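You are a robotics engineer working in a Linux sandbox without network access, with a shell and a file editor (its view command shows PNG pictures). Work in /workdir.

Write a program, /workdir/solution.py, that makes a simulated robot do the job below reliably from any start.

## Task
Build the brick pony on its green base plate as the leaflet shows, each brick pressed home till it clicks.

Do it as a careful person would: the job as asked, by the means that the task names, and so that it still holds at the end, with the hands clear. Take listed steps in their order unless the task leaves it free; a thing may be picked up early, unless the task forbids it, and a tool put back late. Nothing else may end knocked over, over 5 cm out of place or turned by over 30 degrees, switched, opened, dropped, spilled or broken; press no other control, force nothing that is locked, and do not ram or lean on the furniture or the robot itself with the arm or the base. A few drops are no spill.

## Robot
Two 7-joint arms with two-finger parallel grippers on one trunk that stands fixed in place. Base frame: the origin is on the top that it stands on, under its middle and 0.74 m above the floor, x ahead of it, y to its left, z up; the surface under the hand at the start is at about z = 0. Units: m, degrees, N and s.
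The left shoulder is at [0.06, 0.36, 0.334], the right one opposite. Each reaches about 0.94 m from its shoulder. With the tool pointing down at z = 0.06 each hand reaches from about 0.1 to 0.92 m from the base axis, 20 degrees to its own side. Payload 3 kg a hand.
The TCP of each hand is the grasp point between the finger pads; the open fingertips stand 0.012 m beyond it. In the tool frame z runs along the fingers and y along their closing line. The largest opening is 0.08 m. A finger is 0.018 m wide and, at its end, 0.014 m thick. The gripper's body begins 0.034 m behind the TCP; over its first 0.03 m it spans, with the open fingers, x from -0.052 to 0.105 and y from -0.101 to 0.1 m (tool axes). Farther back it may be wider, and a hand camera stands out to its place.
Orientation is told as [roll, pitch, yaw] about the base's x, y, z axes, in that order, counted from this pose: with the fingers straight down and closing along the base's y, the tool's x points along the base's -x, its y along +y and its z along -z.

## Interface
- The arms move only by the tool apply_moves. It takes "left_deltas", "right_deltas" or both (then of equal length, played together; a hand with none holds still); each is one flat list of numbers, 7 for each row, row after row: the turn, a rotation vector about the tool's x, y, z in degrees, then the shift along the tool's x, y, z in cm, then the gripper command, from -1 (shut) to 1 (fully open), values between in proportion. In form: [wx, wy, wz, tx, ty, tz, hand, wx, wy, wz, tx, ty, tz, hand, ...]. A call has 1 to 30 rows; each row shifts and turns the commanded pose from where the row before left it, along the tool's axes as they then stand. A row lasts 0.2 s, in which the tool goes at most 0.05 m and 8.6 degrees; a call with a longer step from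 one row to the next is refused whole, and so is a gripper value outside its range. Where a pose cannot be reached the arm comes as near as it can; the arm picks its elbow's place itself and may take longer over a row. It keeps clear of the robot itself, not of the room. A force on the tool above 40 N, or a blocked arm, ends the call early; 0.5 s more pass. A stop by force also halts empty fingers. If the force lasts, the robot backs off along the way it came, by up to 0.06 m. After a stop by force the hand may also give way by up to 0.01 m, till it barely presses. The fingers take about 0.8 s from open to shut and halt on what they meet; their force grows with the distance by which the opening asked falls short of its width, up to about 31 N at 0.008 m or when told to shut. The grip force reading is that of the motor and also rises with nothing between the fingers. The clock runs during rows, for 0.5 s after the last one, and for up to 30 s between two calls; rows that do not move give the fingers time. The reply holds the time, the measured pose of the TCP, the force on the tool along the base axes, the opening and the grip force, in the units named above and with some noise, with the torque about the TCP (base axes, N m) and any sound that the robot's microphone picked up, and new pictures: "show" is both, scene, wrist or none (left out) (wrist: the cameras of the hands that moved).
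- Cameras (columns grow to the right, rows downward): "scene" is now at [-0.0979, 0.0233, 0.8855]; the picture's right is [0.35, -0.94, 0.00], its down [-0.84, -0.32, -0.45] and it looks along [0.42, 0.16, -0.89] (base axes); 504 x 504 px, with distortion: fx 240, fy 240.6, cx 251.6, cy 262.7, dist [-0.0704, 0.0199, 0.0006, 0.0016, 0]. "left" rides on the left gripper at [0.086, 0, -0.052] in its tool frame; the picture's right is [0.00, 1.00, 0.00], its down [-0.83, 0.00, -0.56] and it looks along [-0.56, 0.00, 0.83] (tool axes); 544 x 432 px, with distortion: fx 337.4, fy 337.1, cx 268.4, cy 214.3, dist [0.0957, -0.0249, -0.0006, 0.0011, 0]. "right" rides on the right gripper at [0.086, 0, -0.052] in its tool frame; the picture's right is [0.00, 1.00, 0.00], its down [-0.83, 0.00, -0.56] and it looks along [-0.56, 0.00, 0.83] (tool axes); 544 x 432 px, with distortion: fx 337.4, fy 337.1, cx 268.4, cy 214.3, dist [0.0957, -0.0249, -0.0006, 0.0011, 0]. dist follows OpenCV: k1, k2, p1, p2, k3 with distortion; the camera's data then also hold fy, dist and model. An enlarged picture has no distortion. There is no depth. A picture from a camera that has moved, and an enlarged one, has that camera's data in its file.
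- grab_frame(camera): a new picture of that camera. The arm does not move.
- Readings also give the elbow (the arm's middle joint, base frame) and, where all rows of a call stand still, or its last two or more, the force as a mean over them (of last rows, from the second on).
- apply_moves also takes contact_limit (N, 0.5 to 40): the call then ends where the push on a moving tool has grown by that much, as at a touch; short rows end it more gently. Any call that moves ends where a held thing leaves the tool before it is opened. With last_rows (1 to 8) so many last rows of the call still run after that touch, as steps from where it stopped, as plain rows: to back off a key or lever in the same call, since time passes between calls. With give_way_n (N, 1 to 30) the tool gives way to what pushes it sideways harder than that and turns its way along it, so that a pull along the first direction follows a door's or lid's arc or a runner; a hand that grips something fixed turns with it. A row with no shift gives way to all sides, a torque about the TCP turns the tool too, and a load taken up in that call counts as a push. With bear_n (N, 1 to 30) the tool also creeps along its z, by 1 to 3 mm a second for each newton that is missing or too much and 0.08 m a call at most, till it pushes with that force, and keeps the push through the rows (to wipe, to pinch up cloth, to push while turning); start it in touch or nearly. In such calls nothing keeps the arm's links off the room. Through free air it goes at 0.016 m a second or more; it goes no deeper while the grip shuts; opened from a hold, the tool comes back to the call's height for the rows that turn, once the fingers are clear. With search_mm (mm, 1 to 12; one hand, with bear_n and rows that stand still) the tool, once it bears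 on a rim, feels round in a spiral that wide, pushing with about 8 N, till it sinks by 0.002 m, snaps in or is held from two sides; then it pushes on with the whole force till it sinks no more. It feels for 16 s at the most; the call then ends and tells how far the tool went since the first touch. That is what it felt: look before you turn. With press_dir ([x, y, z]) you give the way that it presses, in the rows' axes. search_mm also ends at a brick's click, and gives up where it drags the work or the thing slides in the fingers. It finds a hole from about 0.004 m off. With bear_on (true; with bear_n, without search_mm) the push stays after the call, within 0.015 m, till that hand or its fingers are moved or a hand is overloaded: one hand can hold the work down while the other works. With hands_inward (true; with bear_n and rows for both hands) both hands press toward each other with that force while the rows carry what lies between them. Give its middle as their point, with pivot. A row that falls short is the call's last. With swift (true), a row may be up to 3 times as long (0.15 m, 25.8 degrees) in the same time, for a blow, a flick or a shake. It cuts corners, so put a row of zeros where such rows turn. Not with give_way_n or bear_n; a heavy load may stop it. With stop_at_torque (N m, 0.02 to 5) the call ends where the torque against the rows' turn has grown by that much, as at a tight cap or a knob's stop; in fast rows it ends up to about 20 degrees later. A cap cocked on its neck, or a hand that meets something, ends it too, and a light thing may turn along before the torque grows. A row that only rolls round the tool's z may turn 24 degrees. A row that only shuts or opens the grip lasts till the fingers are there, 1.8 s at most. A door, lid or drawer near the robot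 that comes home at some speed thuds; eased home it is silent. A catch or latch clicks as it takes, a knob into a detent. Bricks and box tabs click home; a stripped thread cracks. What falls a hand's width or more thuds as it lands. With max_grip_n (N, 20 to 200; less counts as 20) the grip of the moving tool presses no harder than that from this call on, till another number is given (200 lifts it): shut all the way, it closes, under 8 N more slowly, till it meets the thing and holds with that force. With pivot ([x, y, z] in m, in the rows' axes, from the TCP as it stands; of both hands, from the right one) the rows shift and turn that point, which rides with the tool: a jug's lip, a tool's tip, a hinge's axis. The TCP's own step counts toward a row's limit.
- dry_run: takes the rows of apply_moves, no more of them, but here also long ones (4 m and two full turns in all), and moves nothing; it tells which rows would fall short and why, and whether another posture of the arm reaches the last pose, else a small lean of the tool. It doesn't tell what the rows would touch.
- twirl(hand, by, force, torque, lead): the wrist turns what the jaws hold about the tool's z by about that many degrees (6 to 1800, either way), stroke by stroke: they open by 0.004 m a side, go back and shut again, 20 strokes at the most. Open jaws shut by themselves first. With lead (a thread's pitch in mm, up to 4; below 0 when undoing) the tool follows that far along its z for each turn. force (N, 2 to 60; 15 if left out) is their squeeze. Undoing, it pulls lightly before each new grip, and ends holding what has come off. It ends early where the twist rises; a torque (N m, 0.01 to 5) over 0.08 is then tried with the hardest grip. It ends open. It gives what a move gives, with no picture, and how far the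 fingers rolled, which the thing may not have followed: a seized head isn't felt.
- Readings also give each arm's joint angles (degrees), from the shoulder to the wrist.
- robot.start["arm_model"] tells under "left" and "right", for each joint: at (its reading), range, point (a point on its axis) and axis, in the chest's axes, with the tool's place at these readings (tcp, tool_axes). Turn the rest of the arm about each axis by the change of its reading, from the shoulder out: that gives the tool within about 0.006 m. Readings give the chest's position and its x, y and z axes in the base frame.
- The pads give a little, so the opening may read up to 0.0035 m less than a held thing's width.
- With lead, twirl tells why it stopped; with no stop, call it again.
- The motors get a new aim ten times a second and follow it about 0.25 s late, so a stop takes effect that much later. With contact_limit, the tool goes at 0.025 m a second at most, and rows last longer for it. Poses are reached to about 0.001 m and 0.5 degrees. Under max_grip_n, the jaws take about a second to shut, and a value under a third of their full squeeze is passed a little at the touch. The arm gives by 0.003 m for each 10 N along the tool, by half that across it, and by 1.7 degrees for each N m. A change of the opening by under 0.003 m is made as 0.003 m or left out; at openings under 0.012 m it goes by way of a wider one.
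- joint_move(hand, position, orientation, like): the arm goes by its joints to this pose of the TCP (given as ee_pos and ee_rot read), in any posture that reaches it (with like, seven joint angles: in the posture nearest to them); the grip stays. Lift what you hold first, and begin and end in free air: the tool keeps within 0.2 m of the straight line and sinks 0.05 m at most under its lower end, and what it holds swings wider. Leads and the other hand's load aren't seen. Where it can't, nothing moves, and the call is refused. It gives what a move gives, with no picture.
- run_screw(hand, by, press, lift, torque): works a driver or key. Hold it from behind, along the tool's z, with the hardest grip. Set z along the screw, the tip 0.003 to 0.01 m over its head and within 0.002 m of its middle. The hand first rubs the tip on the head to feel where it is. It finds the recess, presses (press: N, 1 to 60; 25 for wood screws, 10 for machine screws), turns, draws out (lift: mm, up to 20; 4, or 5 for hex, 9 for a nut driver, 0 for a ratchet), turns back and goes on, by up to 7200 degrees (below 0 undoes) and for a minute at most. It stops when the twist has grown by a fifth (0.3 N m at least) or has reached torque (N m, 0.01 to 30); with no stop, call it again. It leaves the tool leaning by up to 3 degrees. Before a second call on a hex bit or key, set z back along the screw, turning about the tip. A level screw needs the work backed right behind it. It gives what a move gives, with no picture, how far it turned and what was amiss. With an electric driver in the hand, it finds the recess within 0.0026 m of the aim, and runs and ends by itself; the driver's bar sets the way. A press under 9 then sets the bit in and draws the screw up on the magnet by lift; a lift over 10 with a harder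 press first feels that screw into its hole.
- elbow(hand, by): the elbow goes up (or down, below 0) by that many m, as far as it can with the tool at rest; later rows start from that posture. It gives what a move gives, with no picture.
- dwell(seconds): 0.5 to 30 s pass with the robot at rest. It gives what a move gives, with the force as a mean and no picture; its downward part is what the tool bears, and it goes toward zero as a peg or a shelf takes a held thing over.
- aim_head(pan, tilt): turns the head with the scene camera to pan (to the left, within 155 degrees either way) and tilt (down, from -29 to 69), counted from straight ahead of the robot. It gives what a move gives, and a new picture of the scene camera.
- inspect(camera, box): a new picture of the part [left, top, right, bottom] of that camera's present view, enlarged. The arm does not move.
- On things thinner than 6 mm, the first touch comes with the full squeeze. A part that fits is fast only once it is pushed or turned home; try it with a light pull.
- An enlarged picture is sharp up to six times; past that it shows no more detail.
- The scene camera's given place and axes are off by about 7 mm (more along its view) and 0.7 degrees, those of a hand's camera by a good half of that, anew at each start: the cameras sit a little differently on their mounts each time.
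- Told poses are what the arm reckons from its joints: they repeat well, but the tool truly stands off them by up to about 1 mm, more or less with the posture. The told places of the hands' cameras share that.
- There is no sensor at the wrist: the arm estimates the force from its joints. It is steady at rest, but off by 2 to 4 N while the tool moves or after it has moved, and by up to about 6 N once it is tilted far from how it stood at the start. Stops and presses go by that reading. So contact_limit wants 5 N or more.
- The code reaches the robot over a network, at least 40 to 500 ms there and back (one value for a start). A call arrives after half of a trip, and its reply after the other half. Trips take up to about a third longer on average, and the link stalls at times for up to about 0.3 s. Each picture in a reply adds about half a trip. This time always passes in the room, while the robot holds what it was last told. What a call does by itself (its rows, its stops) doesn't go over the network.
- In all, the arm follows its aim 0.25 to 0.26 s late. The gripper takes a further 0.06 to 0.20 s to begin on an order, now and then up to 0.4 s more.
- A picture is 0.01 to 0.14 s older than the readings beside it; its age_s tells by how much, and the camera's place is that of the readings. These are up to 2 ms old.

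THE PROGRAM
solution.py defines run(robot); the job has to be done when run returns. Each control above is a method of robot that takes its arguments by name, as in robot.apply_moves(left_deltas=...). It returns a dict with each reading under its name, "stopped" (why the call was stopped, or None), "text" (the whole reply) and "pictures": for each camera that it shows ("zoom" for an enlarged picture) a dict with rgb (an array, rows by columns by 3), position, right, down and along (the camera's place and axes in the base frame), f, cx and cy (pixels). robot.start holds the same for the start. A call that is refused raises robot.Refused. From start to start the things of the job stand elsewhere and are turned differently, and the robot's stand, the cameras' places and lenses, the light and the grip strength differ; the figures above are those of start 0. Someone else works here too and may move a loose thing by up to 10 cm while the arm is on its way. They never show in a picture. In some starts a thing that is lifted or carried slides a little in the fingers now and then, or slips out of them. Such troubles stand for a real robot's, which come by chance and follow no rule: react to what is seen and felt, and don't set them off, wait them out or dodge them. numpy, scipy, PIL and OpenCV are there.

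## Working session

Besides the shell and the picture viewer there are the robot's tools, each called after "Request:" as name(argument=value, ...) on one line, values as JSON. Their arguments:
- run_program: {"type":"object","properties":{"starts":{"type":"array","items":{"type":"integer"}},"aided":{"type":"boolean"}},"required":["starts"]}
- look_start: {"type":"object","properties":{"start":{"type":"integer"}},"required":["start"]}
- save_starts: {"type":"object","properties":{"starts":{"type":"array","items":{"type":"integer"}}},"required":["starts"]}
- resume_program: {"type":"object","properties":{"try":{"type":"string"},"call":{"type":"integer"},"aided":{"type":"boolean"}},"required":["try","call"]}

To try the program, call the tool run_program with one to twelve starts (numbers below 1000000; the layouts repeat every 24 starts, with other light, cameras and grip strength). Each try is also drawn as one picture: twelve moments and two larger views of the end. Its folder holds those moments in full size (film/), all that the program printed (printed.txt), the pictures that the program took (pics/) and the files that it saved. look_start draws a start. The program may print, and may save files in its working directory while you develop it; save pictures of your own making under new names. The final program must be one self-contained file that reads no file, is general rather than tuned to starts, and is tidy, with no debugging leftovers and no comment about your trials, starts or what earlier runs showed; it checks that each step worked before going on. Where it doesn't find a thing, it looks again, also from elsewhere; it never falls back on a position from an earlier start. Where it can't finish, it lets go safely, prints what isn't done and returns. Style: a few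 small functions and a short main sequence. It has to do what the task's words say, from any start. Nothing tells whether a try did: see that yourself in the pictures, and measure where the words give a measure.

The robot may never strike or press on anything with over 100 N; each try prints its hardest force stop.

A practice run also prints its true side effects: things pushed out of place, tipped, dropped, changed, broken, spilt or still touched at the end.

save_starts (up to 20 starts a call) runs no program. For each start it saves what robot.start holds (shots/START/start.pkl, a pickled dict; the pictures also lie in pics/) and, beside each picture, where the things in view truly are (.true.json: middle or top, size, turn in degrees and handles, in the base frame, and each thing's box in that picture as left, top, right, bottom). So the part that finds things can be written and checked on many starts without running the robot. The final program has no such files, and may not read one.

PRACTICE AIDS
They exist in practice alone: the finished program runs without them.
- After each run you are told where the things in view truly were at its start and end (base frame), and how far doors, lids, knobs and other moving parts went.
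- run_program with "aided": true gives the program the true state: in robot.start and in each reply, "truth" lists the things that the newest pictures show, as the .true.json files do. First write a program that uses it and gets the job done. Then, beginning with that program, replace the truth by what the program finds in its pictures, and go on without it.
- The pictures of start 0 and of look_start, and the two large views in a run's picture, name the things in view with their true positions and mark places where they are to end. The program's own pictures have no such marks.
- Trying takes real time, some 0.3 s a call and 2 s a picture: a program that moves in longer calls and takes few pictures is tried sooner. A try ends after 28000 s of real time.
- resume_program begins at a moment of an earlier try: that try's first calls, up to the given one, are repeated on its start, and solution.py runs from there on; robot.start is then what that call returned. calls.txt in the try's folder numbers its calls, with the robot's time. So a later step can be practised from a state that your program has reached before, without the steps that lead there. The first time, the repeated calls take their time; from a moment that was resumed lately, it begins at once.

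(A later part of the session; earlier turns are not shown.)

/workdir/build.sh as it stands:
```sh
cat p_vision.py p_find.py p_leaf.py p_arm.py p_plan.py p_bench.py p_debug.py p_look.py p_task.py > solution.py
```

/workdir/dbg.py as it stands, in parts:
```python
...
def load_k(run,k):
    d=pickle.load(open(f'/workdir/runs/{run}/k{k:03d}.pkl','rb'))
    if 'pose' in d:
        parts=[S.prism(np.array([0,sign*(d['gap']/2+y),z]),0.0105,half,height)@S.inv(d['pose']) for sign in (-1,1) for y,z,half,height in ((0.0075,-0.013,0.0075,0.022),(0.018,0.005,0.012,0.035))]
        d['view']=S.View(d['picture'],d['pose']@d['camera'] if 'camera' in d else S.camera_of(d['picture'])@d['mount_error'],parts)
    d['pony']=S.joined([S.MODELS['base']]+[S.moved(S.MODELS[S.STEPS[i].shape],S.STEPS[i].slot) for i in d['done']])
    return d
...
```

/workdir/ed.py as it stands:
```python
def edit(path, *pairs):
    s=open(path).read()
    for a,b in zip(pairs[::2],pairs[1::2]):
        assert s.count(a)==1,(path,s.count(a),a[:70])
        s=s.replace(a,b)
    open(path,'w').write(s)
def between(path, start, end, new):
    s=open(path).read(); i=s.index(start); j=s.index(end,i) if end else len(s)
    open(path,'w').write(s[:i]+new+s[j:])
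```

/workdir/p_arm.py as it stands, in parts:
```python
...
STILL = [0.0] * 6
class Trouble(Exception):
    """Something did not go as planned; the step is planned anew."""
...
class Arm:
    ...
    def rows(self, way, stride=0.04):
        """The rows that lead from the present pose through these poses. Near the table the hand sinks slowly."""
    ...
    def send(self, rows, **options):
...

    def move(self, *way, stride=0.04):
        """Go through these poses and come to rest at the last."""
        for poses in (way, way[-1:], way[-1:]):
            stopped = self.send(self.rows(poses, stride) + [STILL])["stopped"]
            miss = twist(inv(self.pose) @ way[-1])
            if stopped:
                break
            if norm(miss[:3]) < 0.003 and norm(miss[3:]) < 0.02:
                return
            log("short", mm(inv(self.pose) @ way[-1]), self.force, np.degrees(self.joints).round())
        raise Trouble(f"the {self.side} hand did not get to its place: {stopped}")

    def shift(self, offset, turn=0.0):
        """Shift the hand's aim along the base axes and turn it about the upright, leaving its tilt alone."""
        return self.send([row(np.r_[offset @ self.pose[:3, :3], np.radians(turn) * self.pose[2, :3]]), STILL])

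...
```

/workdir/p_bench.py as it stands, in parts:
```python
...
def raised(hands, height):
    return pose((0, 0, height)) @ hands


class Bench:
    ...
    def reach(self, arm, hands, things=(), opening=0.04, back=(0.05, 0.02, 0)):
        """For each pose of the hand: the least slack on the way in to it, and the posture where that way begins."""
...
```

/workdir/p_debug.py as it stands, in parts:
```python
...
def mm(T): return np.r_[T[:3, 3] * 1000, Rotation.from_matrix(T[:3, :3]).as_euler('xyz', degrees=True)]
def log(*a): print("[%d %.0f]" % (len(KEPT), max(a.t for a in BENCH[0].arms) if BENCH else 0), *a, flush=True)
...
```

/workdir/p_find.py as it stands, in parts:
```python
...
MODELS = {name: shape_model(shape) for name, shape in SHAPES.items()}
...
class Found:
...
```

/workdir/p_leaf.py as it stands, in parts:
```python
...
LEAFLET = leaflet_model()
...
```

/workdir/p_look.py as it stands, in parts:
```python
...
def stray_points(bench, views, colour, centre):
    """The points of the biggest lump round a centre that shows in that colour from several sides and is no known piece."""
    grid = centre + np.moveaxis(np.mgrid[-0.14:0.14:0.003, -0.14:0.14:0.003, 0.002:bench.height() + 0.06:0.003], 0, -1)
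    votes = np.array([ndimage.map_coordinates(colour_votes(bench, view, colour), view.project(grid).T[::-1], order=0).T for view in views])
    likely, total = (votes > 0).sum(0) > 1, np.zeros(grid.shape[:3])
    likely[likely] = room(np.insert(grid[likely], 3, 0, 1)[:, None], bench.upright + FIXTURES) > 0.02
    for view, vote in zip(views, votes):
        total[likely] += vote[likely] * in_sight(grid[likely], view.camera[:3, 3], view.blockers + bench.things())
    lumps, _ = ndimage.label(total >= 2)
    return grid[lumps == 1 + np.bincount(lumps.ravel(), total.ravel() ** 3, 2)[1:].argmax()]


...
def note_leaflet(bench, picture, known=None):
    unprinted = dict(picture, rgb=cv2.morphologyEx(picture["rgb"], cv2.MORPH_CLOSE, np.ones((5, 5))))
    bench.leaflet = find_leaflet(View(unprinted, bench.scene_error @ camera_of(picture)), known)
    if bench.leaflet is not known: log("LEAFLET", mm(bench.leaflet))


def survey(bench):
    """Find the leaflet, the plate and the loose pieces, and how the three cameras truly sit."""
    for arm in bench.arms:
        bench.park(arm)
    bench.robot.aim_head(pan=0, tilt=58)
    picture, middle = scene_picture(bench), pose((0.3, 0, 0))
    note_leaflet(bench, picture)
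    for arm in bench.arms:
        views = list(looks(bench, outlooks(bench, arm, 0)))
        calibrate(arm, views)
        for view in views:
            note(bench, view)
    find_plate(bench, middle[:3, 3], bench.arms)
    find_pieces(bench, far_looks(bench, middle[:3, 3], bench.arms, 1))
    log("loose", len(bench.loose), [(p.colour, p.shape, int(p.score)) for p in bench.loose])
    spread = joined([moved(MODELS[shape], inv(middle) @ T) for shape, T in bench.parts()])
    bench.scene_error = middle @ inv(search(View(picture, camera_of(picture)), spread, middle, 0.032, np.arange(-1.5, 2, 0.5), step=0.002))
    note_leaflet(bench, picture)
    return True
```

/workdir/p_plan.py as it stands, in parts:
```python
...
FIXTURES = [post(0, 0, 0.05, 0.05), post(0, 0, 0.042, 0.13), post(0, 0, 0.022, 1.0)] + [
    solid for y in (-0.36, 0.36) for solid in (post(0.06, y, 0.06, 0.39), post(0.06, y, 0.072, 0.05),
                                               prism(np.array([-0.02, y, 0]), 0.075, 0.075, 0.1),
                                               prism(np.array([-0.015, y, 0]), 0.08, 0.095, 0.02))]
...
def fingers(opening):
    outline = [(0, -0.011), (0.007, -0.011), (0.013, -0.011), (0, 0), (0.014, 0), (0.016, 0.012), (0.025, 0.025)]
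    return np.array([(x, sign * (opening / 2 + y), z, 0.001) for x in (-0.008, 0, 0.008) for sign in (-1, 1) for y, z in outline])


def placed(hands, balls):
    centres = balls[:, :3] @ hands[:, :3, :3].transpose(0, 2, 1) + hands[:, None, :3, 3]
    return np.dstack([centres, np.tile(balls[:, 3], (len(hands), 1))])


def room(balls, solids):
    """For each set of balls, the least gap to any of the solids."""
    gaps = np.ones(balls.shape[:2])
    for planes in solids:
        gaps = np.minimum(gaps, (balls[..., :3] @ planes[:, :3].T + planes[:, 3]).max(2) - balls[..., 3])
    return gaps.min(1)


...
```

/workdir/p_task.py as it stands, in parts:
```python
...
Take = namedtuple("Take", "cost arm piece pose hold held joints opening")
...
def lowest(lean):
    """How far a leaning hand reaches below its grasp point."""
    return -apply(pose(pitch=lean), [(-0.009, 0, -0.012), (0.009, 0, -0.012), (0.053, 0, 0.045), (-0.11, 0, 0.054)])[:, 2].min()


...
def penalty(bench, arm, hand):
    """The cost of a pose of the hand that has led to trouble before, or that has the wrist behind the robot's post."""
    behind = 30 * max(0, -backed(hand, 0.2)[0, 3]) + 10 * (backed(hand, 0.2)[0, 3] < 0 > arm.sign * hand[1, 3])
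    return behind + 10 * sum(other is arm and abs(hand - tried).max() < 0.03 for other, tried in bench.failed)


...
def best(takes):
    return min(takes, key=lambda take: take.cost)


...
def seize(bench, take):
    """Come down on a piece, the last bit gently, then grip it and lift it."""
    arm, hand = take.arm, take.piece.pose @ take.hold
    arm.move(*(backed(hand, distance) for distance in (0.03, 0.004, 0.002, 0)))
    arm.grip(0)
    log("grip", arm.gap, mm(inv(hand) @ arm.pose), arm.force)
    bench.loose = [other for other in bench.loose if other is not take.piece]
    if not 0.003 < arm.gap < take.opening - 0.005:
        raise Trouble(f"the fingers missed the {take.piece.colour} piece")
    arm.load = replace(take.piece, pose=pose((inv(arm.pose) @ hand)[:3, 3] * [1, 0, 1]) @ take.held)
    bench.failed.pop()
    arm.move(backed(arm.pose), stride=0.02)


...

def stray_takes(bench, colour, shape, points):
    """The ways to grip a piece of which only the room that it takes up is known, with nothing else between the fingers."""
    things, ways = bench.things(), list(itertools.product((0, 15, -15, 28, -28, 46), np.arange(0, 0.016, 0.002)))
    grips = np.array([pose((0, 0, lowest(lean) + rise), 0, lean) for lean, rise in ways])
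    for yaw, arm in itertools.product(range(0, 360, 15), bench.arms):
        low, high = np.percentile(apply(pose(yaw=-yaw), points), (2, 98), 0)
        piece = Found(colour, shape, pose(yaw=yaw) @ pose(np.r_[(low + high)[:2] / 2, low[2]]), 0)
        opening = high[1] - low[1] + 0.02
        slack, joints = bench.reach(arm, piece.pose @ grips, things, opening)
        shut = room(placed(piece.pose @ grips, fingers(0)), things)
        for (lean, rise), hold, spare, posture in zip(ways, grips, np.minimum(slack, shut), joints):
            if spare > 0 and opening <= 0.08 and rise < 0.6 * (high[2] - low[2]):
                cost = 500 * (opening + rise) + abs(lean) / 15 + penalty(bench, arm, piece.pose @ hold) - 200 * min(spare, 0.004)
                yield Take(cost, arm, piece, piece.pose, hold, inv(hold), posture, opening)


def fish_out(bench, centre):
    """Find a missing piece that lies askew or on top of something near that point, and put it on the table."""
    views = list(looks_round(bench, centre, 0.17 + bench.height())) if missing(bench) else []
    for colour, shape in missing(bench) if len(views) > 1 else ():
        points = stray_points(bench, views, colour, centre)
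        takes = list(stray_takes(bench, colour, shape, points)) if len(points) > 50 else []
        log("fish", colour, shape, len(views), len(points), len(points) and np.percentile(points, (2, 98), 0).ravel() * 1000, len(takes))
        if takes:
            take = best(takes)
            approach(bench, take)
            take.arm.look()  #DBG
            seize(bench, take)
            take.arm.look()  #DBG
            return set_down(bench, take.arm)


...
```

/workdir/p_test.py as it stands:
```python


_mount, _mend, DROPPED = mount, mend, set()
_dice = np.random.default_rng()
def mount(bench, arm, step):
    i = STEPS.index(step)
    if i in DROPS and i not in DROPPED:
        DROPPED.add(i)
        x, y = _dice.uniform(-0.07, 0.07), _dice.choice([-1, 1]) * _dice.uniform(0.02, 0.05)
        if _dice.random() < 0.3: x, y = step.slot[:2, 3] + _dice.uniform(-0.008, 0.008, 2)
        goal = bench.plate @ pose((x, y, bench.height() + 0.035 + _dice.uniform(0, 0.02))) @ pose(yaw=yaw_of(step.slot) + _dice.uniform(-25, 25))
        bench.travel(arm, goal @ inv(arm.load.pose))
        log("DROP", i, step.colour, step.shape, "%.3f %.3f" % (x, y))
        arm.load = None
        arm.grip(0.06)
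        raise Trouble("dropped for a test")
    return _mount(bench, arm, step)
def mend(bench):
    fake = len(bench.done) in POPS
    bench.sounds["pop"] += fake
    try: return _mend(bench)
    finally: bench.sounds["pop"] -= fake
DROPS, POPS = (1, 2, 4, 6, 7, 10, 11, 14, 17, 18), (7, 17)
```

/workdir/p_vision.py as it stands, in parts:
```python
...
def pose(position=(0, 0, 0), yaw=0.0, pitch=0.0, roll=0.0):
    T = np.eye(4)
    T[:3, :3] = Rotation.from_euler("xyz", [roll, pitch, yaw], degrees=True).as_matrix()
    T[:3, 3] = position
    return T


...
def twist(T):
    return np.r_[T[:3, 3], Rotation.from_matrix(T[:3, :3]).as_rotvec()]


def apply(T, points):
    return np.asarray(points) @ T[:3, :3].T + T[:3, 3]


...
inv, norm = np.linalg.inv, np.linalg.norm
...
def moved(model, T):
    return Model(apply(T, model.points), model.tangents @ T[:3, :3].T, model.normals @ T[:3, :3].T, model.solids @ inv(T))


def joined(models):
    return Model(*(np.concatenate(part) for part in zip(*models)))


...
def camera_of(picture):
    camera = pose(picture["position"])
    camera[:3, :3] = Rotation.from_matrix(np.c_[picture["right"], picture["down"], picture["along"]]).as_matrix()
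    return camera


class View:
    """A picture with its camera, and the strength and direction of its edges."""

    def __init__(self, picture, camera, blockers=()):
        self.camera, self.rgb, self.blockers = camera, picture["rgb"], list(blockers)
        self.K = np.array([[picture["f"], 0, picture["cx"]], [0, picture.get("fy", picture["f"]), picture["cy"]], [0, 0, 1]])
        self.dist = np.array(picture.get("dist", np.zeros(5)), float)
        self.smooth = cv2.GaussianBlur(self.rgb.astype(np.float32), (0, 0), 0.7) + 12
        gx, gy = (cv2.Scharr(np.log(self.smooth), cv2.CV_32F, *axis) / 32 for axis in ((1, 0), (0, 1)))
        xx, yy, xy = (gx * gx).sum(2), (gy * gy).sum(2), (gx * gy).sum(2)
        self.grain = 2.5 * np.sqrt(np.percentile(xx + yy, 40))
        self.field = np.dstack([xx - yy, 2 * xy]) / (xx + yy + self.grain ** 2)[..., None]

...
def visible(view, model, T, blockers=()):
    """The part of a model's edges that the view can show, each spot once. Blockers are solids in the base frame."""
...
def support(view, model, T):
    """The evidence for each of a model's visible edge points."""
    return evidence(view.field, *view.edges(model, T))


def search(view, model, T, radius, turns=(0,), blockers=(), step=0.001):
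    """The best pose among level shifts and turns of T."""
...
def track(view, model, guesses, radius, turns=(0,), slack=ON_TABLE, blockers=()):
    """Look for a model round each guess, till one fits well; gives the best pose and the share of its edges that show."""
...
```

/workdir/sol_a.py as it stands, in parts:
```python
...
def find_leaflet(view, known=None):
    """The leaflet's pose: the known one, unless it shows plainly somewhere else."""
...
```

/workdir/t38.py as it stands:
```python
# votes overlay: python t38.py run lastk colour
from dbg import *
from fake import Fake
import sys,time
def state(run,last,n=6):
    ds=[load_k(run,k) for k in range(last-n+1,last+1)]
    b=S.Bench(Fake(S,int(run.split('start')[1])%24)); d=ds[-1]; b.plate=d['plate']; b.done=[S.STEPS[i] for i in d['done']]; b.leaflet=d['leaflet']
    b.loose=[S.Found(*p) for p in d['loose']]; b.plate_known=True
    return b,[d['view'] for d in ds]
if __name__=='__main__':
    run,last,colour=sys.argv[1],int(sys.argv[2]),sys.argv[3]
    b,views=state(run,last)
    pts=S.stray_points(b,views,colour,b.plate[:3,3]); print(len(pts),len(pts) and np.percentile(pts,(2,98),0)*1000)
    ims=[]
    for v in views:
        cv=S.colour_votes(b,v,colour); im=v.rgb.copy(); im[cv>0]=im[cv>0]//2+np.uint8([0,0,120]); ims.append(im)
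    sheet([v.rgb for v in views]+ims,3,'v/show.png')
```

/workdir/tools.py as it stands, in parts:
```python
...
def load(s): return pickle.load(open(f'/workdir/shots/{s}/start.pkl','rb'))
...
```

View /workdir/v/show.png

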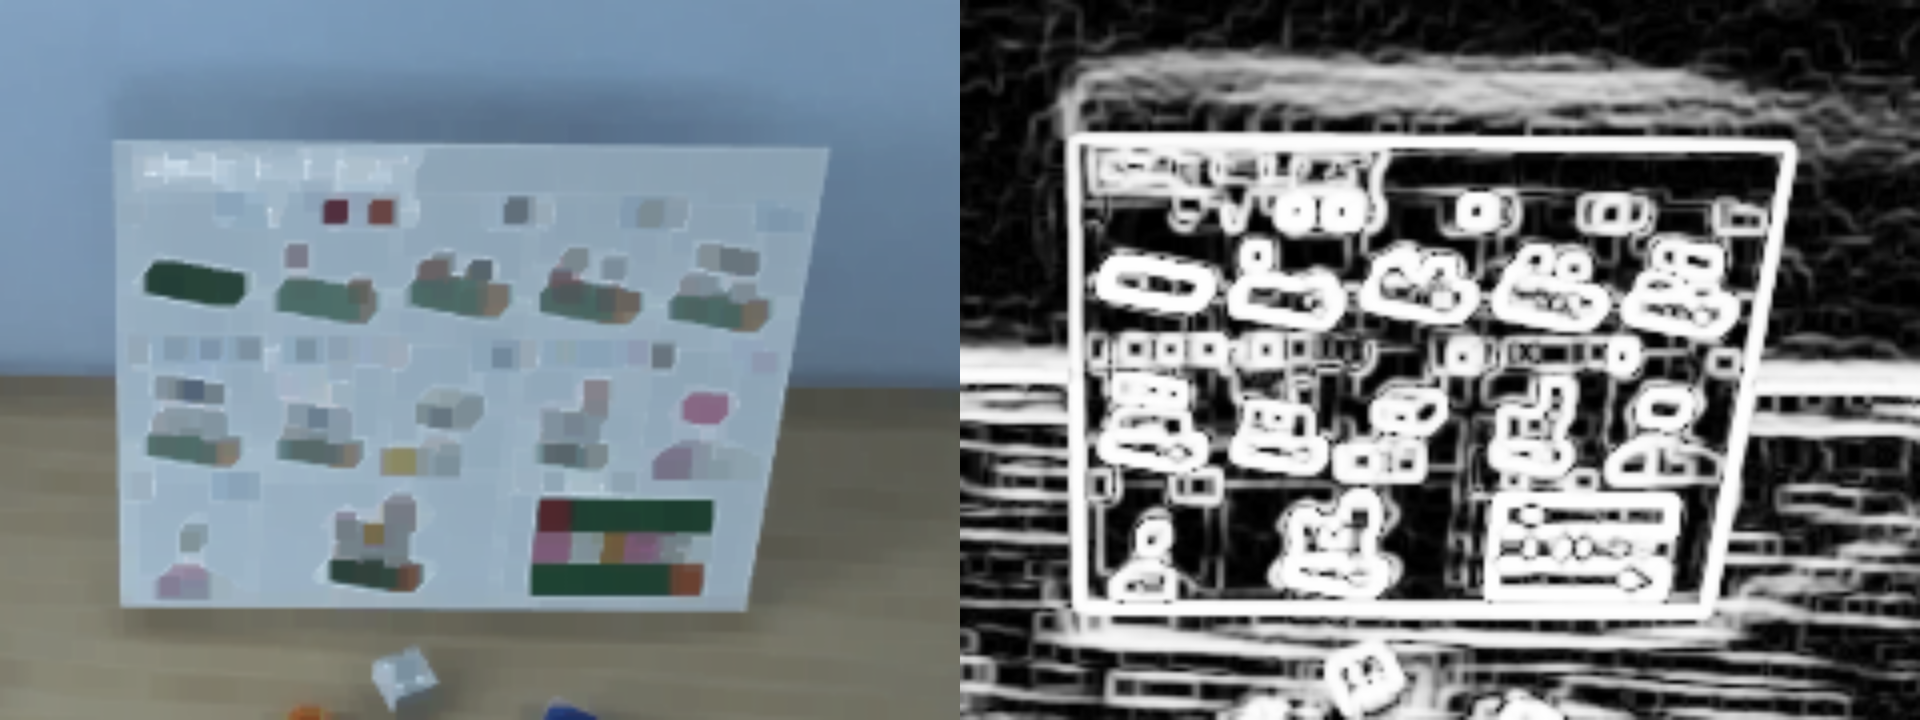

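```bash
cd /workdir && export OMP_NUM_THREADS=1 && python - <<'E'
from ed import *
edit('p_vision.py','def __init__(self, picture, camera, blockers=()):','def __init__(self, picture, camera, blockers=(), faintest=0.0):',
'self.grain = 2.5 * np.sqrt(np.percentile(xx + yy, 40))','self.grain = max(faintest, 2.5 * np.sqrt(np.percentile(xx + yy, 40)))')
E
sh build.sh; cat > t43.py <<'E'
from t38 import *
np.set_printoptions(precision=1,suppress=True,linewidth=200)
import glob
runs=sorted(r.split('/')[1] for r in glob.glob('runs/02[0234]_start*'))
middle=S.pose((0.3,0,0))
def shown(v,T): return S.support(v,S.visible(v,S.LEAFLET,T),T).sum()/len(S.LEAFLET.points)
for run in runs[int(sys.argv[1])::2]:
    p=load_k(run,1)['picture']
    for k in range(12,40):
        d=pickle.load(open(f'runs/{run}/k{k:03d}.pkl','rb'))
        if 'pose' not in d: break
    parts=[('base',d['plate'])]+[(q[1],q[2]) for q in d['loose']]
    spread=S.joined([S.moved(S.MODELS[s],S.inv(middle)@T) for s,T in parts]); t=time.time()
    v=S.View(p,S.camera_of(p))
    T0=S.search(v,spread,middle,0.032,np.arange(-1.5,2,0.5),step=0.002); s0=S.support(v,S.visible(v,spread,T0),T0).mean()
    T,s=S.track(v,spread,[S.raised(middle,z) for z in (0,-0.012,0.012,-0.024,0.024)],0.032,np.arange(-1.5,2,0.5),np.array([1,1,0.02,0.02,0.02,1]))
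    out=[]
    u=dict(p,rgb=cv2.morphologyEx(p['rgb'],cv2.MORPH_CLOSE,np.ones((5,5))))
    for E,f in ((np.eye(4),0),(np.eye(4),0.04),(middle@S.inv(T0),0.04),(middle@S.inv(T),0.04)):
        w=S.View(u,E@S.camera_of(p),faintest=f); L=S.find_leaflet(w); out.append('%s %.2f'%(S.mm(L)[[0,1,5]],shown(w,L)))
    print(run,'%.2f %.2f'%(s0,s),S.mm(S.inv(middle)@T),'|',' | '.join(out),'%.0fs'%(time.time()-t),flush=True)
E
(python t43.py 0 > a.txt 2>&1 &) ; python t43.py 1 > b.txt 2>&1; sleep 20; cat a.txt b.txt
```

```text
020_start0 0.16 0.17 [  3.9  11.  -10.7   0.6  -0.3  -0.2] | [511. 224.  -3.] 0.91 | [511. 224.  -3.] 0.80 | [508.  215.   -2.3] 0.80 | [513.  215.   -2.3] 0.89 25s
020_start17 0.27 0.28 [ 8.6 -7.4  7.1  0.2  0.3 -0.6] | [ 520.  -230.     0.8] 0.98 | [ 519.  -228.     0.8] 0.94 | [ 510.  -219.     1.5] 0.94 | [ 509.  -219.     1.5] 0.92 26s
020_start22 0.31 0.32 [ 2.5 -6.7  3.8 -0.4 -0.8 -1. ] | [543. -33.   0.] 0.98 | [543. -33.   0.] 0.94 | [541.  -21.    0.8] 0.94 | [536.  -22.    0.8] 0.93 27s
022_start19 0.28 0.30 [ 4.6 -7.   9.5 -0.5 -0.6 -0.9] | [ 536.  -123.     2.3] 0.97 | [ 536.  -123.     2.3] 0.90 | [ 531. -113.    3.] 0.90 | [ 523. -112.    3.] 0.93 25s
022_start9 0.29 0.34 [-4.  -6.9  7.8 -0.6 -0.2 -0.1] | [ 543.  -176.     0.8] 0.98 | [ 543.  -176.     0.8] 0.93 | [ 545. -167.    0.] 0.92 | [ 538.  -167.     0.8] 0.93 23s
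023_start26 0.29 0.31 [ -5.  -11.6  17.1  -1.1   0.3  -0.3] | [530.  -12.   -1.5] 0.98 | [531.  -12.   -1.5] 0.89 | [531.    2.   -1.5] 0.89 | [521.    2.   -2.3] 0.92 28s
023_start28 0.28 0.36 [ -4.9  23.8 -10.5   0.6  -0.1   0.5] | [ 497.  -163.    -1.5] 0.71 | [ 497.  -161.    -1.5] 0.61 | [ 503.  -186.    -2.3] 0.61 | [ 510.  -190.    -2.3] 0.95 24s
023_start30 0.28 0.28 [11.2 11.4  2.1  1.  -0.7 -0.1] | [512.   67.   -1.5] 0.98 | [512.   67.   -1.5] 0.93 | [501.   56.   -1.5] 0.93 | [495.   56.   -0.8] 0.93 27s
023_start32 0.32 0.33 [-3.3 -7.  -9.4 -0.9  0.3 -0.9] | [499.  136.   -3.8] 0.91 | [499.  136.   -4.5] 0.79 | [500. 146.  -3.] 0.79 | [510.  148.   -3.8] 0.95 23s
020_start12 0.20 0.22 [-8.  -8.6  8.8 -1.   0.3  0.3] | [522.  122.   -0.8] 0.99 | [522.  122.   -0.8] 0.95 | [527.  129.   -1.5] 0.95 | [527.  130.   -2.3] 0.94 25s
020_start19 0.30 0.31 [ 4.7 -7.   9.2 -0.2 -0.7 -1. ] | [ 536.  -123.     2.3] 0.97 | [ 536.  -123.     2.3] 0.90 | [ 531.  -112.     3.8] 0.91 | [ 523.  -112.     3.8] 0.94 29s
020_start3 0.29 0.38 [-20.3   1.1  12.3  -0.1   0.8  -0.4] | [508.  113.    0.8] 0.99 | [508.  113.    0.8] 0.96 | [522.  111.    0.8] 0.96 | [518.  113.    0.8] 0.94 25s
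022_start22 0.29 0.30 [ 2.5 -7.   4.4 -0.4 -0.5 -1. ] | [543. -33.   0.] 0.98 | [543. -33.   0.] 0.94 | [541.  -21.    0.8] 0.94 | [536.  -21.    0.8] 0.93 24s
023_start25 0.34 0.35 [7.3 4.3 1.7 0.1 0.2 0.3] | [486.   62.    1.5] 0.98 | [486.   62.    1.5] 0.94 | [479.   58.    0.8] 0.94 | [479.   57.    1.5] 0.92 25s
023_start27 0.30 0.30 [-3.8 -0.9  2.8  0.1  0.6 -0.6] | [520. 109.   0.] 0.99 | [519. 108.   0.] 0.96 | [521.  112.    1.5] 0.95 | [520.  113.    0.8] 0.95 26s
023_start29 0.27 0.37 [-3.7  2.2 17.2  0.1 -0.6  0.1] | [548.  -26.    1.5] 0.79 | [548.  -31.    1.5] 0.70 | [545.  -34.    1.5] 0.71 | [534.  -28.    1.5] 0.93 24s
023_start31 0.22 0.32 [-10.   -5.1  10.8  -0.2   0.6   0.2] | [ 503. -295.    9.] 0.96 | [ 503. -295.    9.] 0.90 | [ 509. -292.    9.] 0.89 | [ 502. -289.    9.] 0.85 25s
024_start33 0.30 0.37 [ 5.1 18.  -8.9  1.4  0.5 -0.3] | [ 576.  -150.    -2.3] 0.61 | [ 536.  -150.     1.5] 0.51 | [ 538.  -167.     2.3] 0.51 | [ 541.  -167.     1.5] 0.94 24s
```

```bash
cd /workdir && export OMP_NUM_THREADS=1 && python - <<'E'
from ed import *
edit('p_look.py','View(unprinted, bench.scene_error @ camera_of(picture)), known)','View(unprinted, bench.scene_error @ camera_of(picture), faintest=0.04), known)',
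'''    bench.scene_error = middle @ inv(search(View(picture, camera_of(picture)), spread, middle, 0.032, np.arange(-1.5, 2, 0.5), step=0.002))
''','''    guesses = [raised(middle, height) for height in (0, -0.012, 0.012, -0.024, 0.024)]
    seen, _ = track(View(picture, camera_of(picture)), spread, guesses, 0.032, np.arange(-1.5, 2, 0.5), np.array([1, 1, 0.02, 0.02, 0.02, 1]))
    bench.scene_error = middle @ inv(seen)
''',
'bench.upright + FIXTURES) > 0.02\n','bench.upright + FIXTURES) > 0.03\n')
between('p_arm.py','    def move(self','    def shift','''    def move(self, *way, stride=0.04, **options):
        """Go through these poses and come to rest at the last."""
        for poses in (way, way[-1:], way[-1:]):
            stopped = self.send(self.rows(poses, stride) + [STILL], **options)["stopped"]
            miss = twist(inv(self.pose) @ way[-1])
            if norm(miss[:3]) < 0.003 and norm(miss[3:]) < 0.02:
                return
            log("short", mm(inv(self.pose) @ way[-1]), self.force, np.degrees(self.joints).round())
            if stopped:
                break
        raise Trouble(f"the {self.side} hand did not get to its place: {stopped}")

''')
edit('p_task.py','for distance in (0.03, 0.004, 0.002, 0)))','for distance in (0.03, 0.004, 0.002, 0)), contact_limit=12)')
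between('p_task.py','def stray_takes','def fish_out','''def stray_takes(bench, colour, shape, points):
    """The ways to grip a piece of which only the room that it takes up is known, with nothing else between the fingers."""
    things, middle = bench.things(), np.median(points[:, 2])
    ways = [(lean, rise) for lean in (0, 15, -15, 28, -28, 46) for rise in np.arange(-0.002, 0.013, 0.002) if middle + rise > lowest(lean)]
    for yaw, arm in itertools.product(range(0, 360, 15), bench.arms if ways else ()):
        low, high = np.percentile(apply(pose(yaw=-yaw), points), (2, 98), 0)
        piece = Found(colour, shape, pose(yaw=yaw) @ pose(np.r_[(low + high)[:2] / 2, low[2]]), 0)
        grips = np.array([pose((0, 0, middle - low[2] + rise), 0, lean) for lean, rise in ways])
        for opening in high[1] - low[1] + np.array([0.02, 0.012]):
            slack, joints = bench.reach(arm, piece.pose @ grips, things, opening)
            slack = np.minimum(slack, room(placed(piece.pose @ grips, fingers(0)), things))
            for (lean, rise), hold, spare, posture in zip(ways, grips, slack, joints):
                if spare > 0 and opening <= 0.08:
                    cost = 600 * (high[1] - low[1] + rise) - 200 * (opening + min(spare, 0.004)) + abs(lean) / 15
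                    yield Take(cost + penalty(bench, arm, piece.pose @ hold), arm, piece, piece.pose, hold, inv(hold), posture, opening)


''')
E
sh build.sh; cat > t44.py <<'E'
from t38 import *
for run,last,colour,shape in [('024_start33',28,'orange','round'),('024_start37',46,'brown','2x2'),('024_start37',72,'white','2x2'),('024_start37',149,'white','2x6')]:
    b,views=state(run,last); t=time.time()
    pts=S.stray_points(b,views,colour,b.plate[:3,3]); takes=list(S.stray_takes(b,colour,shape,pts))
    k=S.best(takes); print(run,last,len(takes),'%.1f'%k.cost,k.arm.side,S.mm(k.pose@k.hold),'%.3f'%k.opening,'%.0fs'%(time.time()-t))
E
python t44.py
```

```text
024_start33 28 2026 6.5 right [ 282.26 -110.61   26.      0.      0.     90.  ] 0.047 16s
024_start37 46 2969 6.1 left [393.3  -97.53  27.     0.     0.   150.  ] 0.050 15s
024_start37 72 934 5.9 left [379.51 -74.91  30.     0.     0.    45.  ] 0.050 21s
024_start37 149 785 8.4 right [422.99 -62.87  51.     0.   -15.   120.  ] 0.052 17s
```

```bash
cd /workdir && sh build.sh && cat p_test.py >> solution.py && python -c "import solution"
```

```text
(no output)
```

Request:
run_program(starts=[33,37,38,44])

```text
start 33: the program crashed; ended at 1148 s after 538 calls; force stops 1, the hardest at 40 N; side effects: none; picture: runs/025_start33/film.png
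truly, at the start (base frame, m): green base plate middle [0.303, -0.113, 0.005], turned -180.0 degrees; orange round brick middle [0.437, -0.08, 0.012], turned 155.0 degrees; red round brick middle [0.461, 0.188, 0.012], turned -93.0 degrees; brown two-by-two brick middle [0.191, 0.07, 0.012], turned -124.0 degrees; brown two-by-two brick middle [0.262, 0.108, 0.012], turned -150.0 degrees; white two-by-two brick middle [0.08, -0.107, 0.012], turned 59.0 degrees; white two-by-two brick middle [0.294, -0.257, 0.012], turned -123.0 degrees; white two-by-six brick middle [0.353, -0.478, 0.012], turned -1.0 degrees; white two-by-three brick middle [0.108, -0.039, 0.012], turned 16.0 degrees; blue two-by-two brick middle [0.438, -0.243, 0.012], turned 152.0 degrees; white two-by-two brick middle [0.479, -0.143, 0.012], turned 24.0 degrees; pink two-by-two sloped brick middle [0.218, 0.224, 0.012], turned -153.0 degrees; yellow two-by-two building tile middle [0.226, -0.231, 0.003], turned 37.0 degrees; white two-by-two brick middle [0.395, 0.178, 0.012], turned -110.0 degrees; white two-by-three brick middle [0.331, 0.036, 0.012], turned 72.0 degrees; pink two-by-two sloped brick middle [0.131, 0.16, 0.012], turned 143.0 degrees
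truly, at the end (base frame, m): green base plate middle [0.286, -0.123, 0.005], turned 180.0 degrees; orange round brick middle [0.35, -0.155, 0.018], turned 90.0 degrees; red round brick middle [0.222, -0.09, 0.018], turned -90.0 degrees; brown two-by-two brick middle [0.318, -0.123, 0.018], turned 180.0 degrees; brown two-by-two brick middle [0.254, -0.123, 0.018], turned 180.0 degrees; white two-by-two brick middle [0.08, -0.107, 0.012], turned 59.0 degrees; white two-by-two brick middle [0.294, -0.257, 0.012], turned -123.0 degrees; white two-by-six brick middle [0.286, -0.123, 0.057], turned 0.0 degrees; white two-by-three brick middle [0.108, -0.039, 0.012], turned 16.0 degrees; blue two-by-two brick middle [0.438, -0.243, 0.012], turned 152.0 degrees; white two-by-two brick middle [0.254, -0.123, 0.037], turned 0.0 degrees; pink two-by-two sloped brick middle [0.218, 0.224, 0.012], turned -153.0 degrees; yellow two-by-two building tile middle [0.226, -0.231, 0.003], turned 37.0 degrees; white two-by-two brick middle [0.318, -0.123, 0.037], turned 180.0 degrees; white two-by-three brick middle [0.331, 0.036, 0.012], turned 72.0 degrees; pink two-by-two sloped brick middle [0.131, 0.16, 0.012], turned 143.0 degrees
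09 1111] colours {'white': 0.24}
[109 1118] grip 0.0308 [-0.29 -0.44  0.3  -0.2   0.2  -0.19] [ 1.79 -2.49 -2.97]
[110 1124] held [ 0.08  0.12  0.18  0.05 -0.15  0.18] 0.77
[110 1124] plate [-0.3  -0.82  0.01 -0.19  0.34 -0.15] 0.81 near [ 0.05 -0.04  0.  ] 0.81
[111 1127] plate [ 0.08 -0.05  0.17 -0.21  0.25  0.01] 0.85 near False 0.00
[111 1129]   miss 1 [-0.14 -0.04  0.49] -0.17 [-0.04  0.2 ] [-0.6 -1.3 -0.5]
[111 1130]   push [ 0.45 -0.11  3.61 -0.14  0.1   0.17] [-0.3 -0.6  3.9]
[111 1131]   push [ 0.79 -0.51  3.61 -0.14  0.    0.16] [-0.9  0.5  8.3]
[111 1132]   push [ 0.62 -0.81  3.31 -0.14 -0.1   0.26] [-0.3  2.2 13.3]
[111 1134]   push [ 0.62 -0.84  3.21 -0.24 -0.1   0.26] [-0.7  1.3 15.1]
[111 1135]   push [ 0.62 -0.84  3.01 -0.24 -0.1   0.26] [-1.4  2.9 19.3]
[111 1136] told ['heard: click']
[111 1136]   push [ 1.03 -1.09  0.11 -0.14 -0.1   0.26] [-0.2  2.4 18.9]
[111 1137] seen 0 [ 1.8 -1.1  6.8]
[111 1140] short [ 1.07 -0.83  4.5   0.    0.1   0.  ] [ 0.5 -3.2 -0.3] [ 42.  22.  21. 131. -15.  29.  75.]
[111 1142] again 6 10 1
Traceback (most recent call last):
  File "solution.py", line 1636, in run
    persist(bench, mend)
    ~~~~~~~^^^^^^^^^^^^^
  File "solution.py", line 1615, in persist
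    if job(bench, *arguments):
       ~~~^^^^^^^^^^^^^^^^^^^
  File "solution.py", line 1667, in mend
    try: return _mend(bench)
                ~~~~~^^^^^^^
  File "solution.py", line 1574, in mend
    press_again(bench, step)
    ~~~~~~~~~~~^^^^^^^^^^^^^
  File "solution.py", line 1564, in press_again
    bear(arm, [STILL] * 10, step.force)
    ~~~~^^^^^^^^^^^^^^^^^^^^^^^^^^^^^^^
  File "solution.py", line 1367, in bear
    arm.send(rows, bear_n=force, press_dir=(-arm.pose[2, :3] * TO_TOOL).tolist())
    ~~~~~~~~^^^^^^^^^^^^^^^^^^^^^^^^^^^^^^^^^^^^^^^^^^^^^^^^^^^^^^^^^^^^^^^^^^^^^
  File "solution.py", line 560, in send
    reply = self.read(self.robot.apply_moves(**self.deltas(rows[first:first + 30]), **options))
                      ~~~~~~~~~~~~~~~~~~~~~~^^^^^^^^^^^^^^^^^^^^^^^^^^^^^^^^^^^^^^^^^^^^^^^^^^
Refused: 31.2 is not a number from 1 to 30

start 37: the program ran to its end; ended at 1410 s after 584 calls; force stops 1, the hardest at 40 N; side effects: none; picture: runs/025_start37/film.png
truly, at the start (base frame, m): green base plate middle [0.411, -0.062, 0.005], turned -46.0 degrees; orange round brick middle [0.362, 0.267, 0.012], turned -21.0 degrees; red round brick middle [0.148, 0.176, 0.012], turned 162.0 degrees; brown two-by-two brick middle [0.509, 0.331, 0.012], turned 163.0 degrees; brown two-by-two brick middle [0.283, 0.379, 0.012], turned 120.0 degrees; white two-by-two brick middle [0.243, 0.04, 0.012], turned -158.0 degrees; white two-by-two brick middle [0.45, -0.32, 0.012], turned 33.0 degrees; white two-by-six brick middle [0.118, -0.187, 0.012], turned -42.0 degrees; blue two-by-two brick middle [0.259, -0.394, 0.012], turned -39.0 degrees; white two-by-two brick middle [0.373, 0.094, 0.012], turned 8.0 degrees; pink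 two-by-two sloped brick middle [0.34, 0.191, 0.012], turned 143.0 degrees; yellow two-by-two building tile middle [0.275, -0.044, 0.003], turned -107.0 degrees; white two-by-two brick middle [0.209, 0.114, 0.012], turned 164.0 degrees; white two-by-three brick middle [0.147, 0.066, 0.012], turned -180.0 degrees; pink two-by-two sloped brick middle [0.189, 0.285, 0.012], turned 165.0 degrees; white one-by-two brick middle [0.3, 0.13, 0.012], turned -101.0 degrees
truly, at the end (base frame, m): green base plate middle [0.41, -0.067, 0.005], turned -45.0 degrees; orange round brick middle [0.387, 0.001, 0.018], turned -45.0 degrees; red round brick middle [0.433, -0.135, 0.018], turned 135.0 degrees; brown two-by-two brick middle [0.433, -0.09, 0.018], turned 135.0 degrees; brown two-by-two brick middle [0.387, -0.044, 0.018], turned -135.0 degrees; white two-by-two brick middle [0.433, -0.09, 0.037], turned 135.0 degrees; white two-by-two brick middle [0.45, -0.32, 0.012], turned 33.0 degrees; white two-by-six brick middle [0.481, 0.102, 0.012], turned -56.0 degrees; white two-by-three brick middle [0.263, 0.475, 0.012], turned -133.0 degrees; blue two-by-two brick middle [0.259, -0.394, 0.012], turned -39.0 degrees; white two-by-two brick middle [0.387, -0.044, 0.037], turned -45.0 degrees; pink two-by-two sloped brick middle [0.34, 0.191, 0.012], turned 143.0 degrees; yellow two-by-two building tile middle [0.275, -0.044, 0.003], turned -107.0 degrees; white two-by-two brick middle [0.209, 0.114, 0.012], turned 164.0 degrees; white two-by-three brick middle [0.147, 0.066, 0.012], turned -180.0 degrees; pink two-by-two sloped brick middle [0.189, 0.285, 0.012], turned 165.0 degrees
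 the commanded pose now lies on the row's line, as far along as the tool got
[125 1279] missing {('white', '2x6'): 1}
[126 1285] missing {('white', '2x6'): 1}
[126 1294] elbow 0.012 [16.6 30.4 36.6] [27.6 27.2 24.6] [50.64 25.06  0.01] [0.06 0.08 0.02] 1.6
[127 1294] plate seen [410.57 -66.75   0.67   0.13   0.07 135.74] 0.7940017642568955 0.7949591182874175
[129 1323] elbow 0.034 [15. 47. 50.] [33.1 37.4 24.3] [53.45 35.15 -1.16] [0.24 0.12 0.13] 1.9
[133 1340] fish white 2x6 6 386 [459.57  45.25  14.   508.47  72.25  65.  ] 1111
[133 1340] pick white 2x6 0 right [488.29  65.42  33.     0.     0.   -30.  ] hold [ 0.  0. 19.  0.  0.  0.]
[133 1368] elbow 0.016 [-44.7 -41.8 -25.2] [-57.4 -38.9 -15. ] [-75.14 -37.33   0.01] [ 0.05 -0.19  0.  ] 1.5
[133 1386] elbow 0.064 [ 96.7  50.4 -55.4] [ 64.5  32.8 -19.6] [44.8  30.89 -0.01] [-0.24  0.21  0.1 ] 2.1
[134 1392] grip 0.0 [-0.06  1.32  2.8   0.    0.1   0.1 ] [ 0.47 -2.96  7.76]
[134 1392] TROUBLE the fingers missed the white piece
Not done: the last 14 pieces, because the fingers missed the white piece
[134 1406] short [ 0.81  3.1   2.9  -0.1  -0.2   0.1 ] [ 0.81  0.24 -0.02] [-19. -55. -44. 144. -34.  83.  32.]
[134 1410] elbow 0.070 [-18.9 -54.7 -43.2] [-59.9 -38.5 -12.9] [-75.2  -37.33  -0.01] [-0.07  0.12 -0.3 ] 2.1
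done 6 0 ................................................................................................................................................................................................................................................................................................................................................................................................................................................................................................................................................................................................................................................................................................................................................................................................................................................................................................................................................................................................................................................................................................................................................................................................................................................

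start 38: the program ran to its end; ended at 3479 s after 1432 calls; force stops 0; side effects: none; picture: runs/025_start38/film.png
truly, at the start (base frame, m): green base plate middle [0.411, -0.223, 0.005], turned -84.0 degrees; orange round brick middle [0.466, 0.057, 0.012], turned 126.0 degrees; red round brick middle [0.447, 0.241, 0.012], turned 18.0 degrees; brown two-by-two brick middle [0.291, 0.18, 0.012], turned -125.0 degrees; brown two-by-two brick middle [0.319, 0.296, 0.012], turned -156.0 degrees; white two-by-two brick middle [0.307, -0.305, 0.012], turned -105.0 degrees; white two-by-two brick middle [0.264, -0.129, 0.012], turned -155.0 degrees; white two-by-six brick middle [0.303, 0.017, 0.012], turned 36.0 degrees; white two-by-three brick middle [0.481, 0.144, 0.012], turned -74.0 degrees; blue two-by-two brick middle [0.301, -0.436, 0.012], turned -50.0 degrees; white two-by-two brick middle [0.184, 0.155, 0.012], turned 1.0 degrees; pink two-by-two sloped brick middle [0.361, 0.158, 0.012], turned 37.0 degrees; yellow two-by-two building tile middle [0.444, -0.07, 0.003], turned -104.0 degrees; white two-by-two brick middle [0.375, 0.4, 0.012], turned -75.0 degrees; white two-by-three brick middle [0.208, 0.086, 0.012], turned 131.0 degrees; pink two-by-two sloped brick middle [0.215, 0.35, 0.012], turned -107.0 degrees
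truly, at the end (base frame, m): green base plate middle [0.411, -0.223, 0.005], turned -82.0 degrees; orange round brick middle [0.433, -0.155, 0.018], turned 98.0 degrees; red round brick middle [0.388, -0.291, 0.018], turned 8.0 degrees; brown two-by-two brick middle [0.415, -0.255, 0.018], turned 98.0 degrees; white two-by-two brick middle [0.307, -0.305, 0.012], turned -105.0 degrees; white two-by-two brick middle [0.415, -0.255, 0.037], turned -172.0 degrees; white two-by-six brick middle [0.507, -0.217, 0.012], turned 86.0 degrees; white two-by-three brick middle [0.481, 0.144, 0.012], turned -74.0 degrees; blue two-by-two brick middle [0.301, -0.436, 0.012], turned -50.0 degrees; white two-by-two brick middle [0.345, -0.081, 0.016], turned 143.0 degrees; pink two-by-two sloped brick middle [0.361, 0.158, 0.012], turned 37.0 degrees; yellow two-by-two building tile middle [0.444, -0.07, 0.003], turned -104.0 degrees; white two-by-two brick middle [0.406, -0.191, 0.037], turned -172.0 degrees; white two-by-three brick middle [0.208, 0.086, 0.012], turned 131.0 degrees; pink two-by-two sloped brick middle [0.215, 0.35, 0.012], turned -107.0 degrees; white one-by-two brick middle [0.319, 0.458, 0.012], turned -179.0 degrees
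white', '2x6'): 1}
[368 3426] elbow 0.114 [ 2.9 66.  76.8] [37.1 33.6 21.8] [55.94 31.66 -0.75] [-0.15  0.2   0.68] 2.0
[372 3439] fish white 2x6 6 420 [ 485.44 -210.9     5.    502.3  -171.9    47.  ] 190
[372 3439] pick white 2x6 0 left [ 493.87 -191.4    18.      0.      0.      0.  ] hold [ 0.  0. 13.  0.  0.  0.]
[373 3463] told ["stopped in row 6 (left hand): the force on the tool changed by as much as was asked; the commanded pose now lies on the row's line, as far along as the tool got"]
[373 3463] short [ -0.99   0.93 -17.5    0.1    0.2   -0.2 ] [-1.3 -1.7  4.3] [53. 50. -2. 88.  2. 42. 51.]
[373 3463] TROUBLE the left hand did not get to its place: stopped in row 6 (left hand): the force on the tool changed by as much as was asked; the commanded pose now lies on the row's line, as far along as the tool got
Not done: the last 14 pieces, because the left hand did not get to its place: stopped in row 6 (left hand): the force on the tool changed by as much as was asked; the commanded pose now lies on the row's line, as far along as the tool got
[373 3476] short [ 0.2   0.36 -3.6  -0.1   0.2   0.3 ] [ 0.68 -1.03  1.55] [-25. -50. -39. 144. -30.  80.  28.]
[373 3479] elbow 0.050 [-25.4 -50.1 -39.3] [-56.7 -38.9 -15.5] [-75.19 -37.37  -0.  ] [ 0.12 -0.07 -0.  ] 1.5
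done 6 0 ................................................................................................................................................................................................................................................................................................................................................................................................................................................................................................................................................................................................................................................................................................................................................................................................................................................................................................................................................................................................................................................................................................................................................................................................................................................

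start 44: the program crashed; ended at 997 s after 515 calls; force stops 1, the hardest at 40 N; side effects: none; picture: runs/025_start44/film.png
truly, at the start (base frame, m): green base plate middle [0.296, -0.01, 0.005], turned 114.0 degrees; orange round brick middle [0.41, -0.141, 0.012], turned -18.0 degrees; red round brick middle [0.585, 0.221, 0.012], turned 155.0 degrees; brown two-by-two brick middle [0.314, 0.28, 0.012], turned 45.0 degrees; brown two-by-two brick middle [0.294, 0.386, 0.012], turned 7.0 degrees; white two-by-two brick middle [0.216, -0.185, 0.012], turned -61.0 degrees; white two-by-two brick middle [0.218, -0.476, 0.012], turned 57.0 degrees; white two-by-six brick middle [0.383, -0.428, 0.012], turned -51.0 degrees; white two-by-three brick middle [0.147, 0.057, 0.012], turned -145.0 degrees; blue two-by-two brick middle [0.295, -0.357, 0.012], turned 62.0 degrees; white two-by-two brick middle [0.394, 0.184, 0.012], turned 47.0 degrees; yellow two-by-two building tile middle [0.225, -0.295, 0.003], turned 83.0 degrees; white two-by-two brick middle [0.174, 0.251, 0.012], turned 120.0 degrees; white two-by-three brick middle [0.542, 0.169, 0.012], turned -1.0 degrees; pink two-by-two sloped brick middle [0.164, 0.127, 0.012], turned -66.0 degrees; white one-by-two brick middle [0.266, 0.209, 0.012], turned 12.0 degrees
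truly, at the end (base frame, m): green base plate middle [0.296, -0.01, 0.005], turned 114.0 degrees; orange round brick middle [0.299, 0.061, 0.018], turned -156.0 degrees; red round brick middle [0.293, -0.082, 0.018], turned 114.0 degrees; brown two-by-two brick middle [0.309, -0.04, 0.018], turned -156.0 degrees; brown two-by-two brick middle [0.283, 0.019, 0.018], turned -66.0 degrees; white two-by-two brick middle [0.309, -0.04, 0.037], turned -66.0 degrees; white two-by-two brick middle [0.218, -0.476, 0.012], turned 57.0 degrees; white two-by-six brick middle [0.296, -0.01, 0.057], turned -66.0 degrees; white two-by-three brick middle [0.147, 0.057, 0.012], turned -145.0 degrees; blue two-by-two brick middle [0.295, -0.357, 0.012], turned 62.0 degrees; white two-by-two brick middle [0.283, 0.019, 0.037], turned 24.0 degrees; pink two-by-two sloped brick middle [0.185, 0.42, 0.012], turned 79.0 degrees; yellow two-by-two building tile middle [0.225, -0.295, 0.003], turned 83.0 degrees; white two-by-two brick middle [0.174, 0.251, 0.012], turned 120.0 degrees; white two-by-three brick middle [0.542, 0.169, 0.012], turned -1.0 degrees; pink two-by-two sloped brick middle [0.164, 0.127, 0.012], turned -66.0 degrees
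grip 0.031 [ 0.06  0.2  -0.5  -0.2  -0.4  -0.21] [ 0.54 -0.43  0.75]
[109 978] held [-0.22 -0.05  0.11  0.42 -0.24  0.27] 0.77
[109 978] plate [-0.29  1.15 -0.03  0.2  -0.47  0.06] 0.77 near [-0.07 -0.01  0.04] 0.73
[110 980] plate [-0.13  0.05  0.    0.25 -0.56 -0.  ] 0.79 near False 0.00
[110 982]   miss 1 [ 0.18 -0.33 -0.21] -0.12 [-0.02  0.13] [ 0.9 -0.2  1.2]
[110 983]   push [ 0.67  0.14  3.31 -0.02  0.13  0.22] [ 0.6 -0.4  2.7]
[110 984]   push [ 0.75  0.01  3.2  -0.02  0.03  0.22] [-0.8 -2.4 10.2]
[110 985]   push [ 0.94 -0.3   3.   -0.02  0.03  0.12] [-1.5 -3.7 14.5]
[110 986]   push [ 1.13 -0.61  2.9  -0.02  0.03  0.12] [-2.3 -4.6 18.5]
[110 987]   push [ 1.14 -0.42  1.1  -0.12 -0.07  0.12] [-2.9 -1.9 17. ]
[110 988] told ['heard: click', 'stopped in row 2 (right hand): the force on the tool passed its limit at 40 N (the readings are from after the stop); the commanded pose is now the measured one']
[110 988]   push [ 1.13 -0.31 -0.2  -0.02  0.03  0.22] [ 0.7 -0.1  1.7]
[110 989] seen 0 [ 0.52 -0.24  1.77]
[110 992] again 6 10 1
Traceback (most recent call last):
  File "solution.py", line 1636, in run
    persist(bench, mend)
    ~~~~~~~^^^^^^^^^^^^^
  File "solution.py", line 1615, in persist
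    if job(bench, *arguments):
       ~~~^^^^^^^^^^^^^^^^^^^
  File "solution.py", line 1667, in mend
    try: return _mend(bench)
                ~~~~~^^^^^^^
  File "solution.py", line 1574, in mend
    press_again(bench, step)
    ~~~~~~~~~~~^^^^^^^^^^^^^
  File "solution.py", line 1564, in press_again
    bear(arm, [STILL] * 10, step.force)
    ~~~~^^^^^^^^^^^^^^^^^^^^^^^^^^^^^^^
  File "solution.py", line 1367, in bear
    arm.send(rows, bear_n=force, press_dir=(-arm.pose[2, :3] * TO_TOOL).tolist())
    ~~~~~~~~^^^^^^^^^^^^^^^^^^^^^^^^^^^^^^^^^^^^^^^^^^^^^^^^^^^^^^^^^^^^^^^^^^^^^
  File "solution.py", line 560, in send
    reply = self.read(self.robot.apply_moves(**self.deltas(rows[first:first + 30]), **options))
                      ~~~~~~~~~~~~~~~~~~~~~~^^^^^^^^^^^^^^^^^^^^^^^^^^^^^^^^^^^^^^^^^^^^^^^^^^
Refused: 31.2 is not a number from 1 to 30
```

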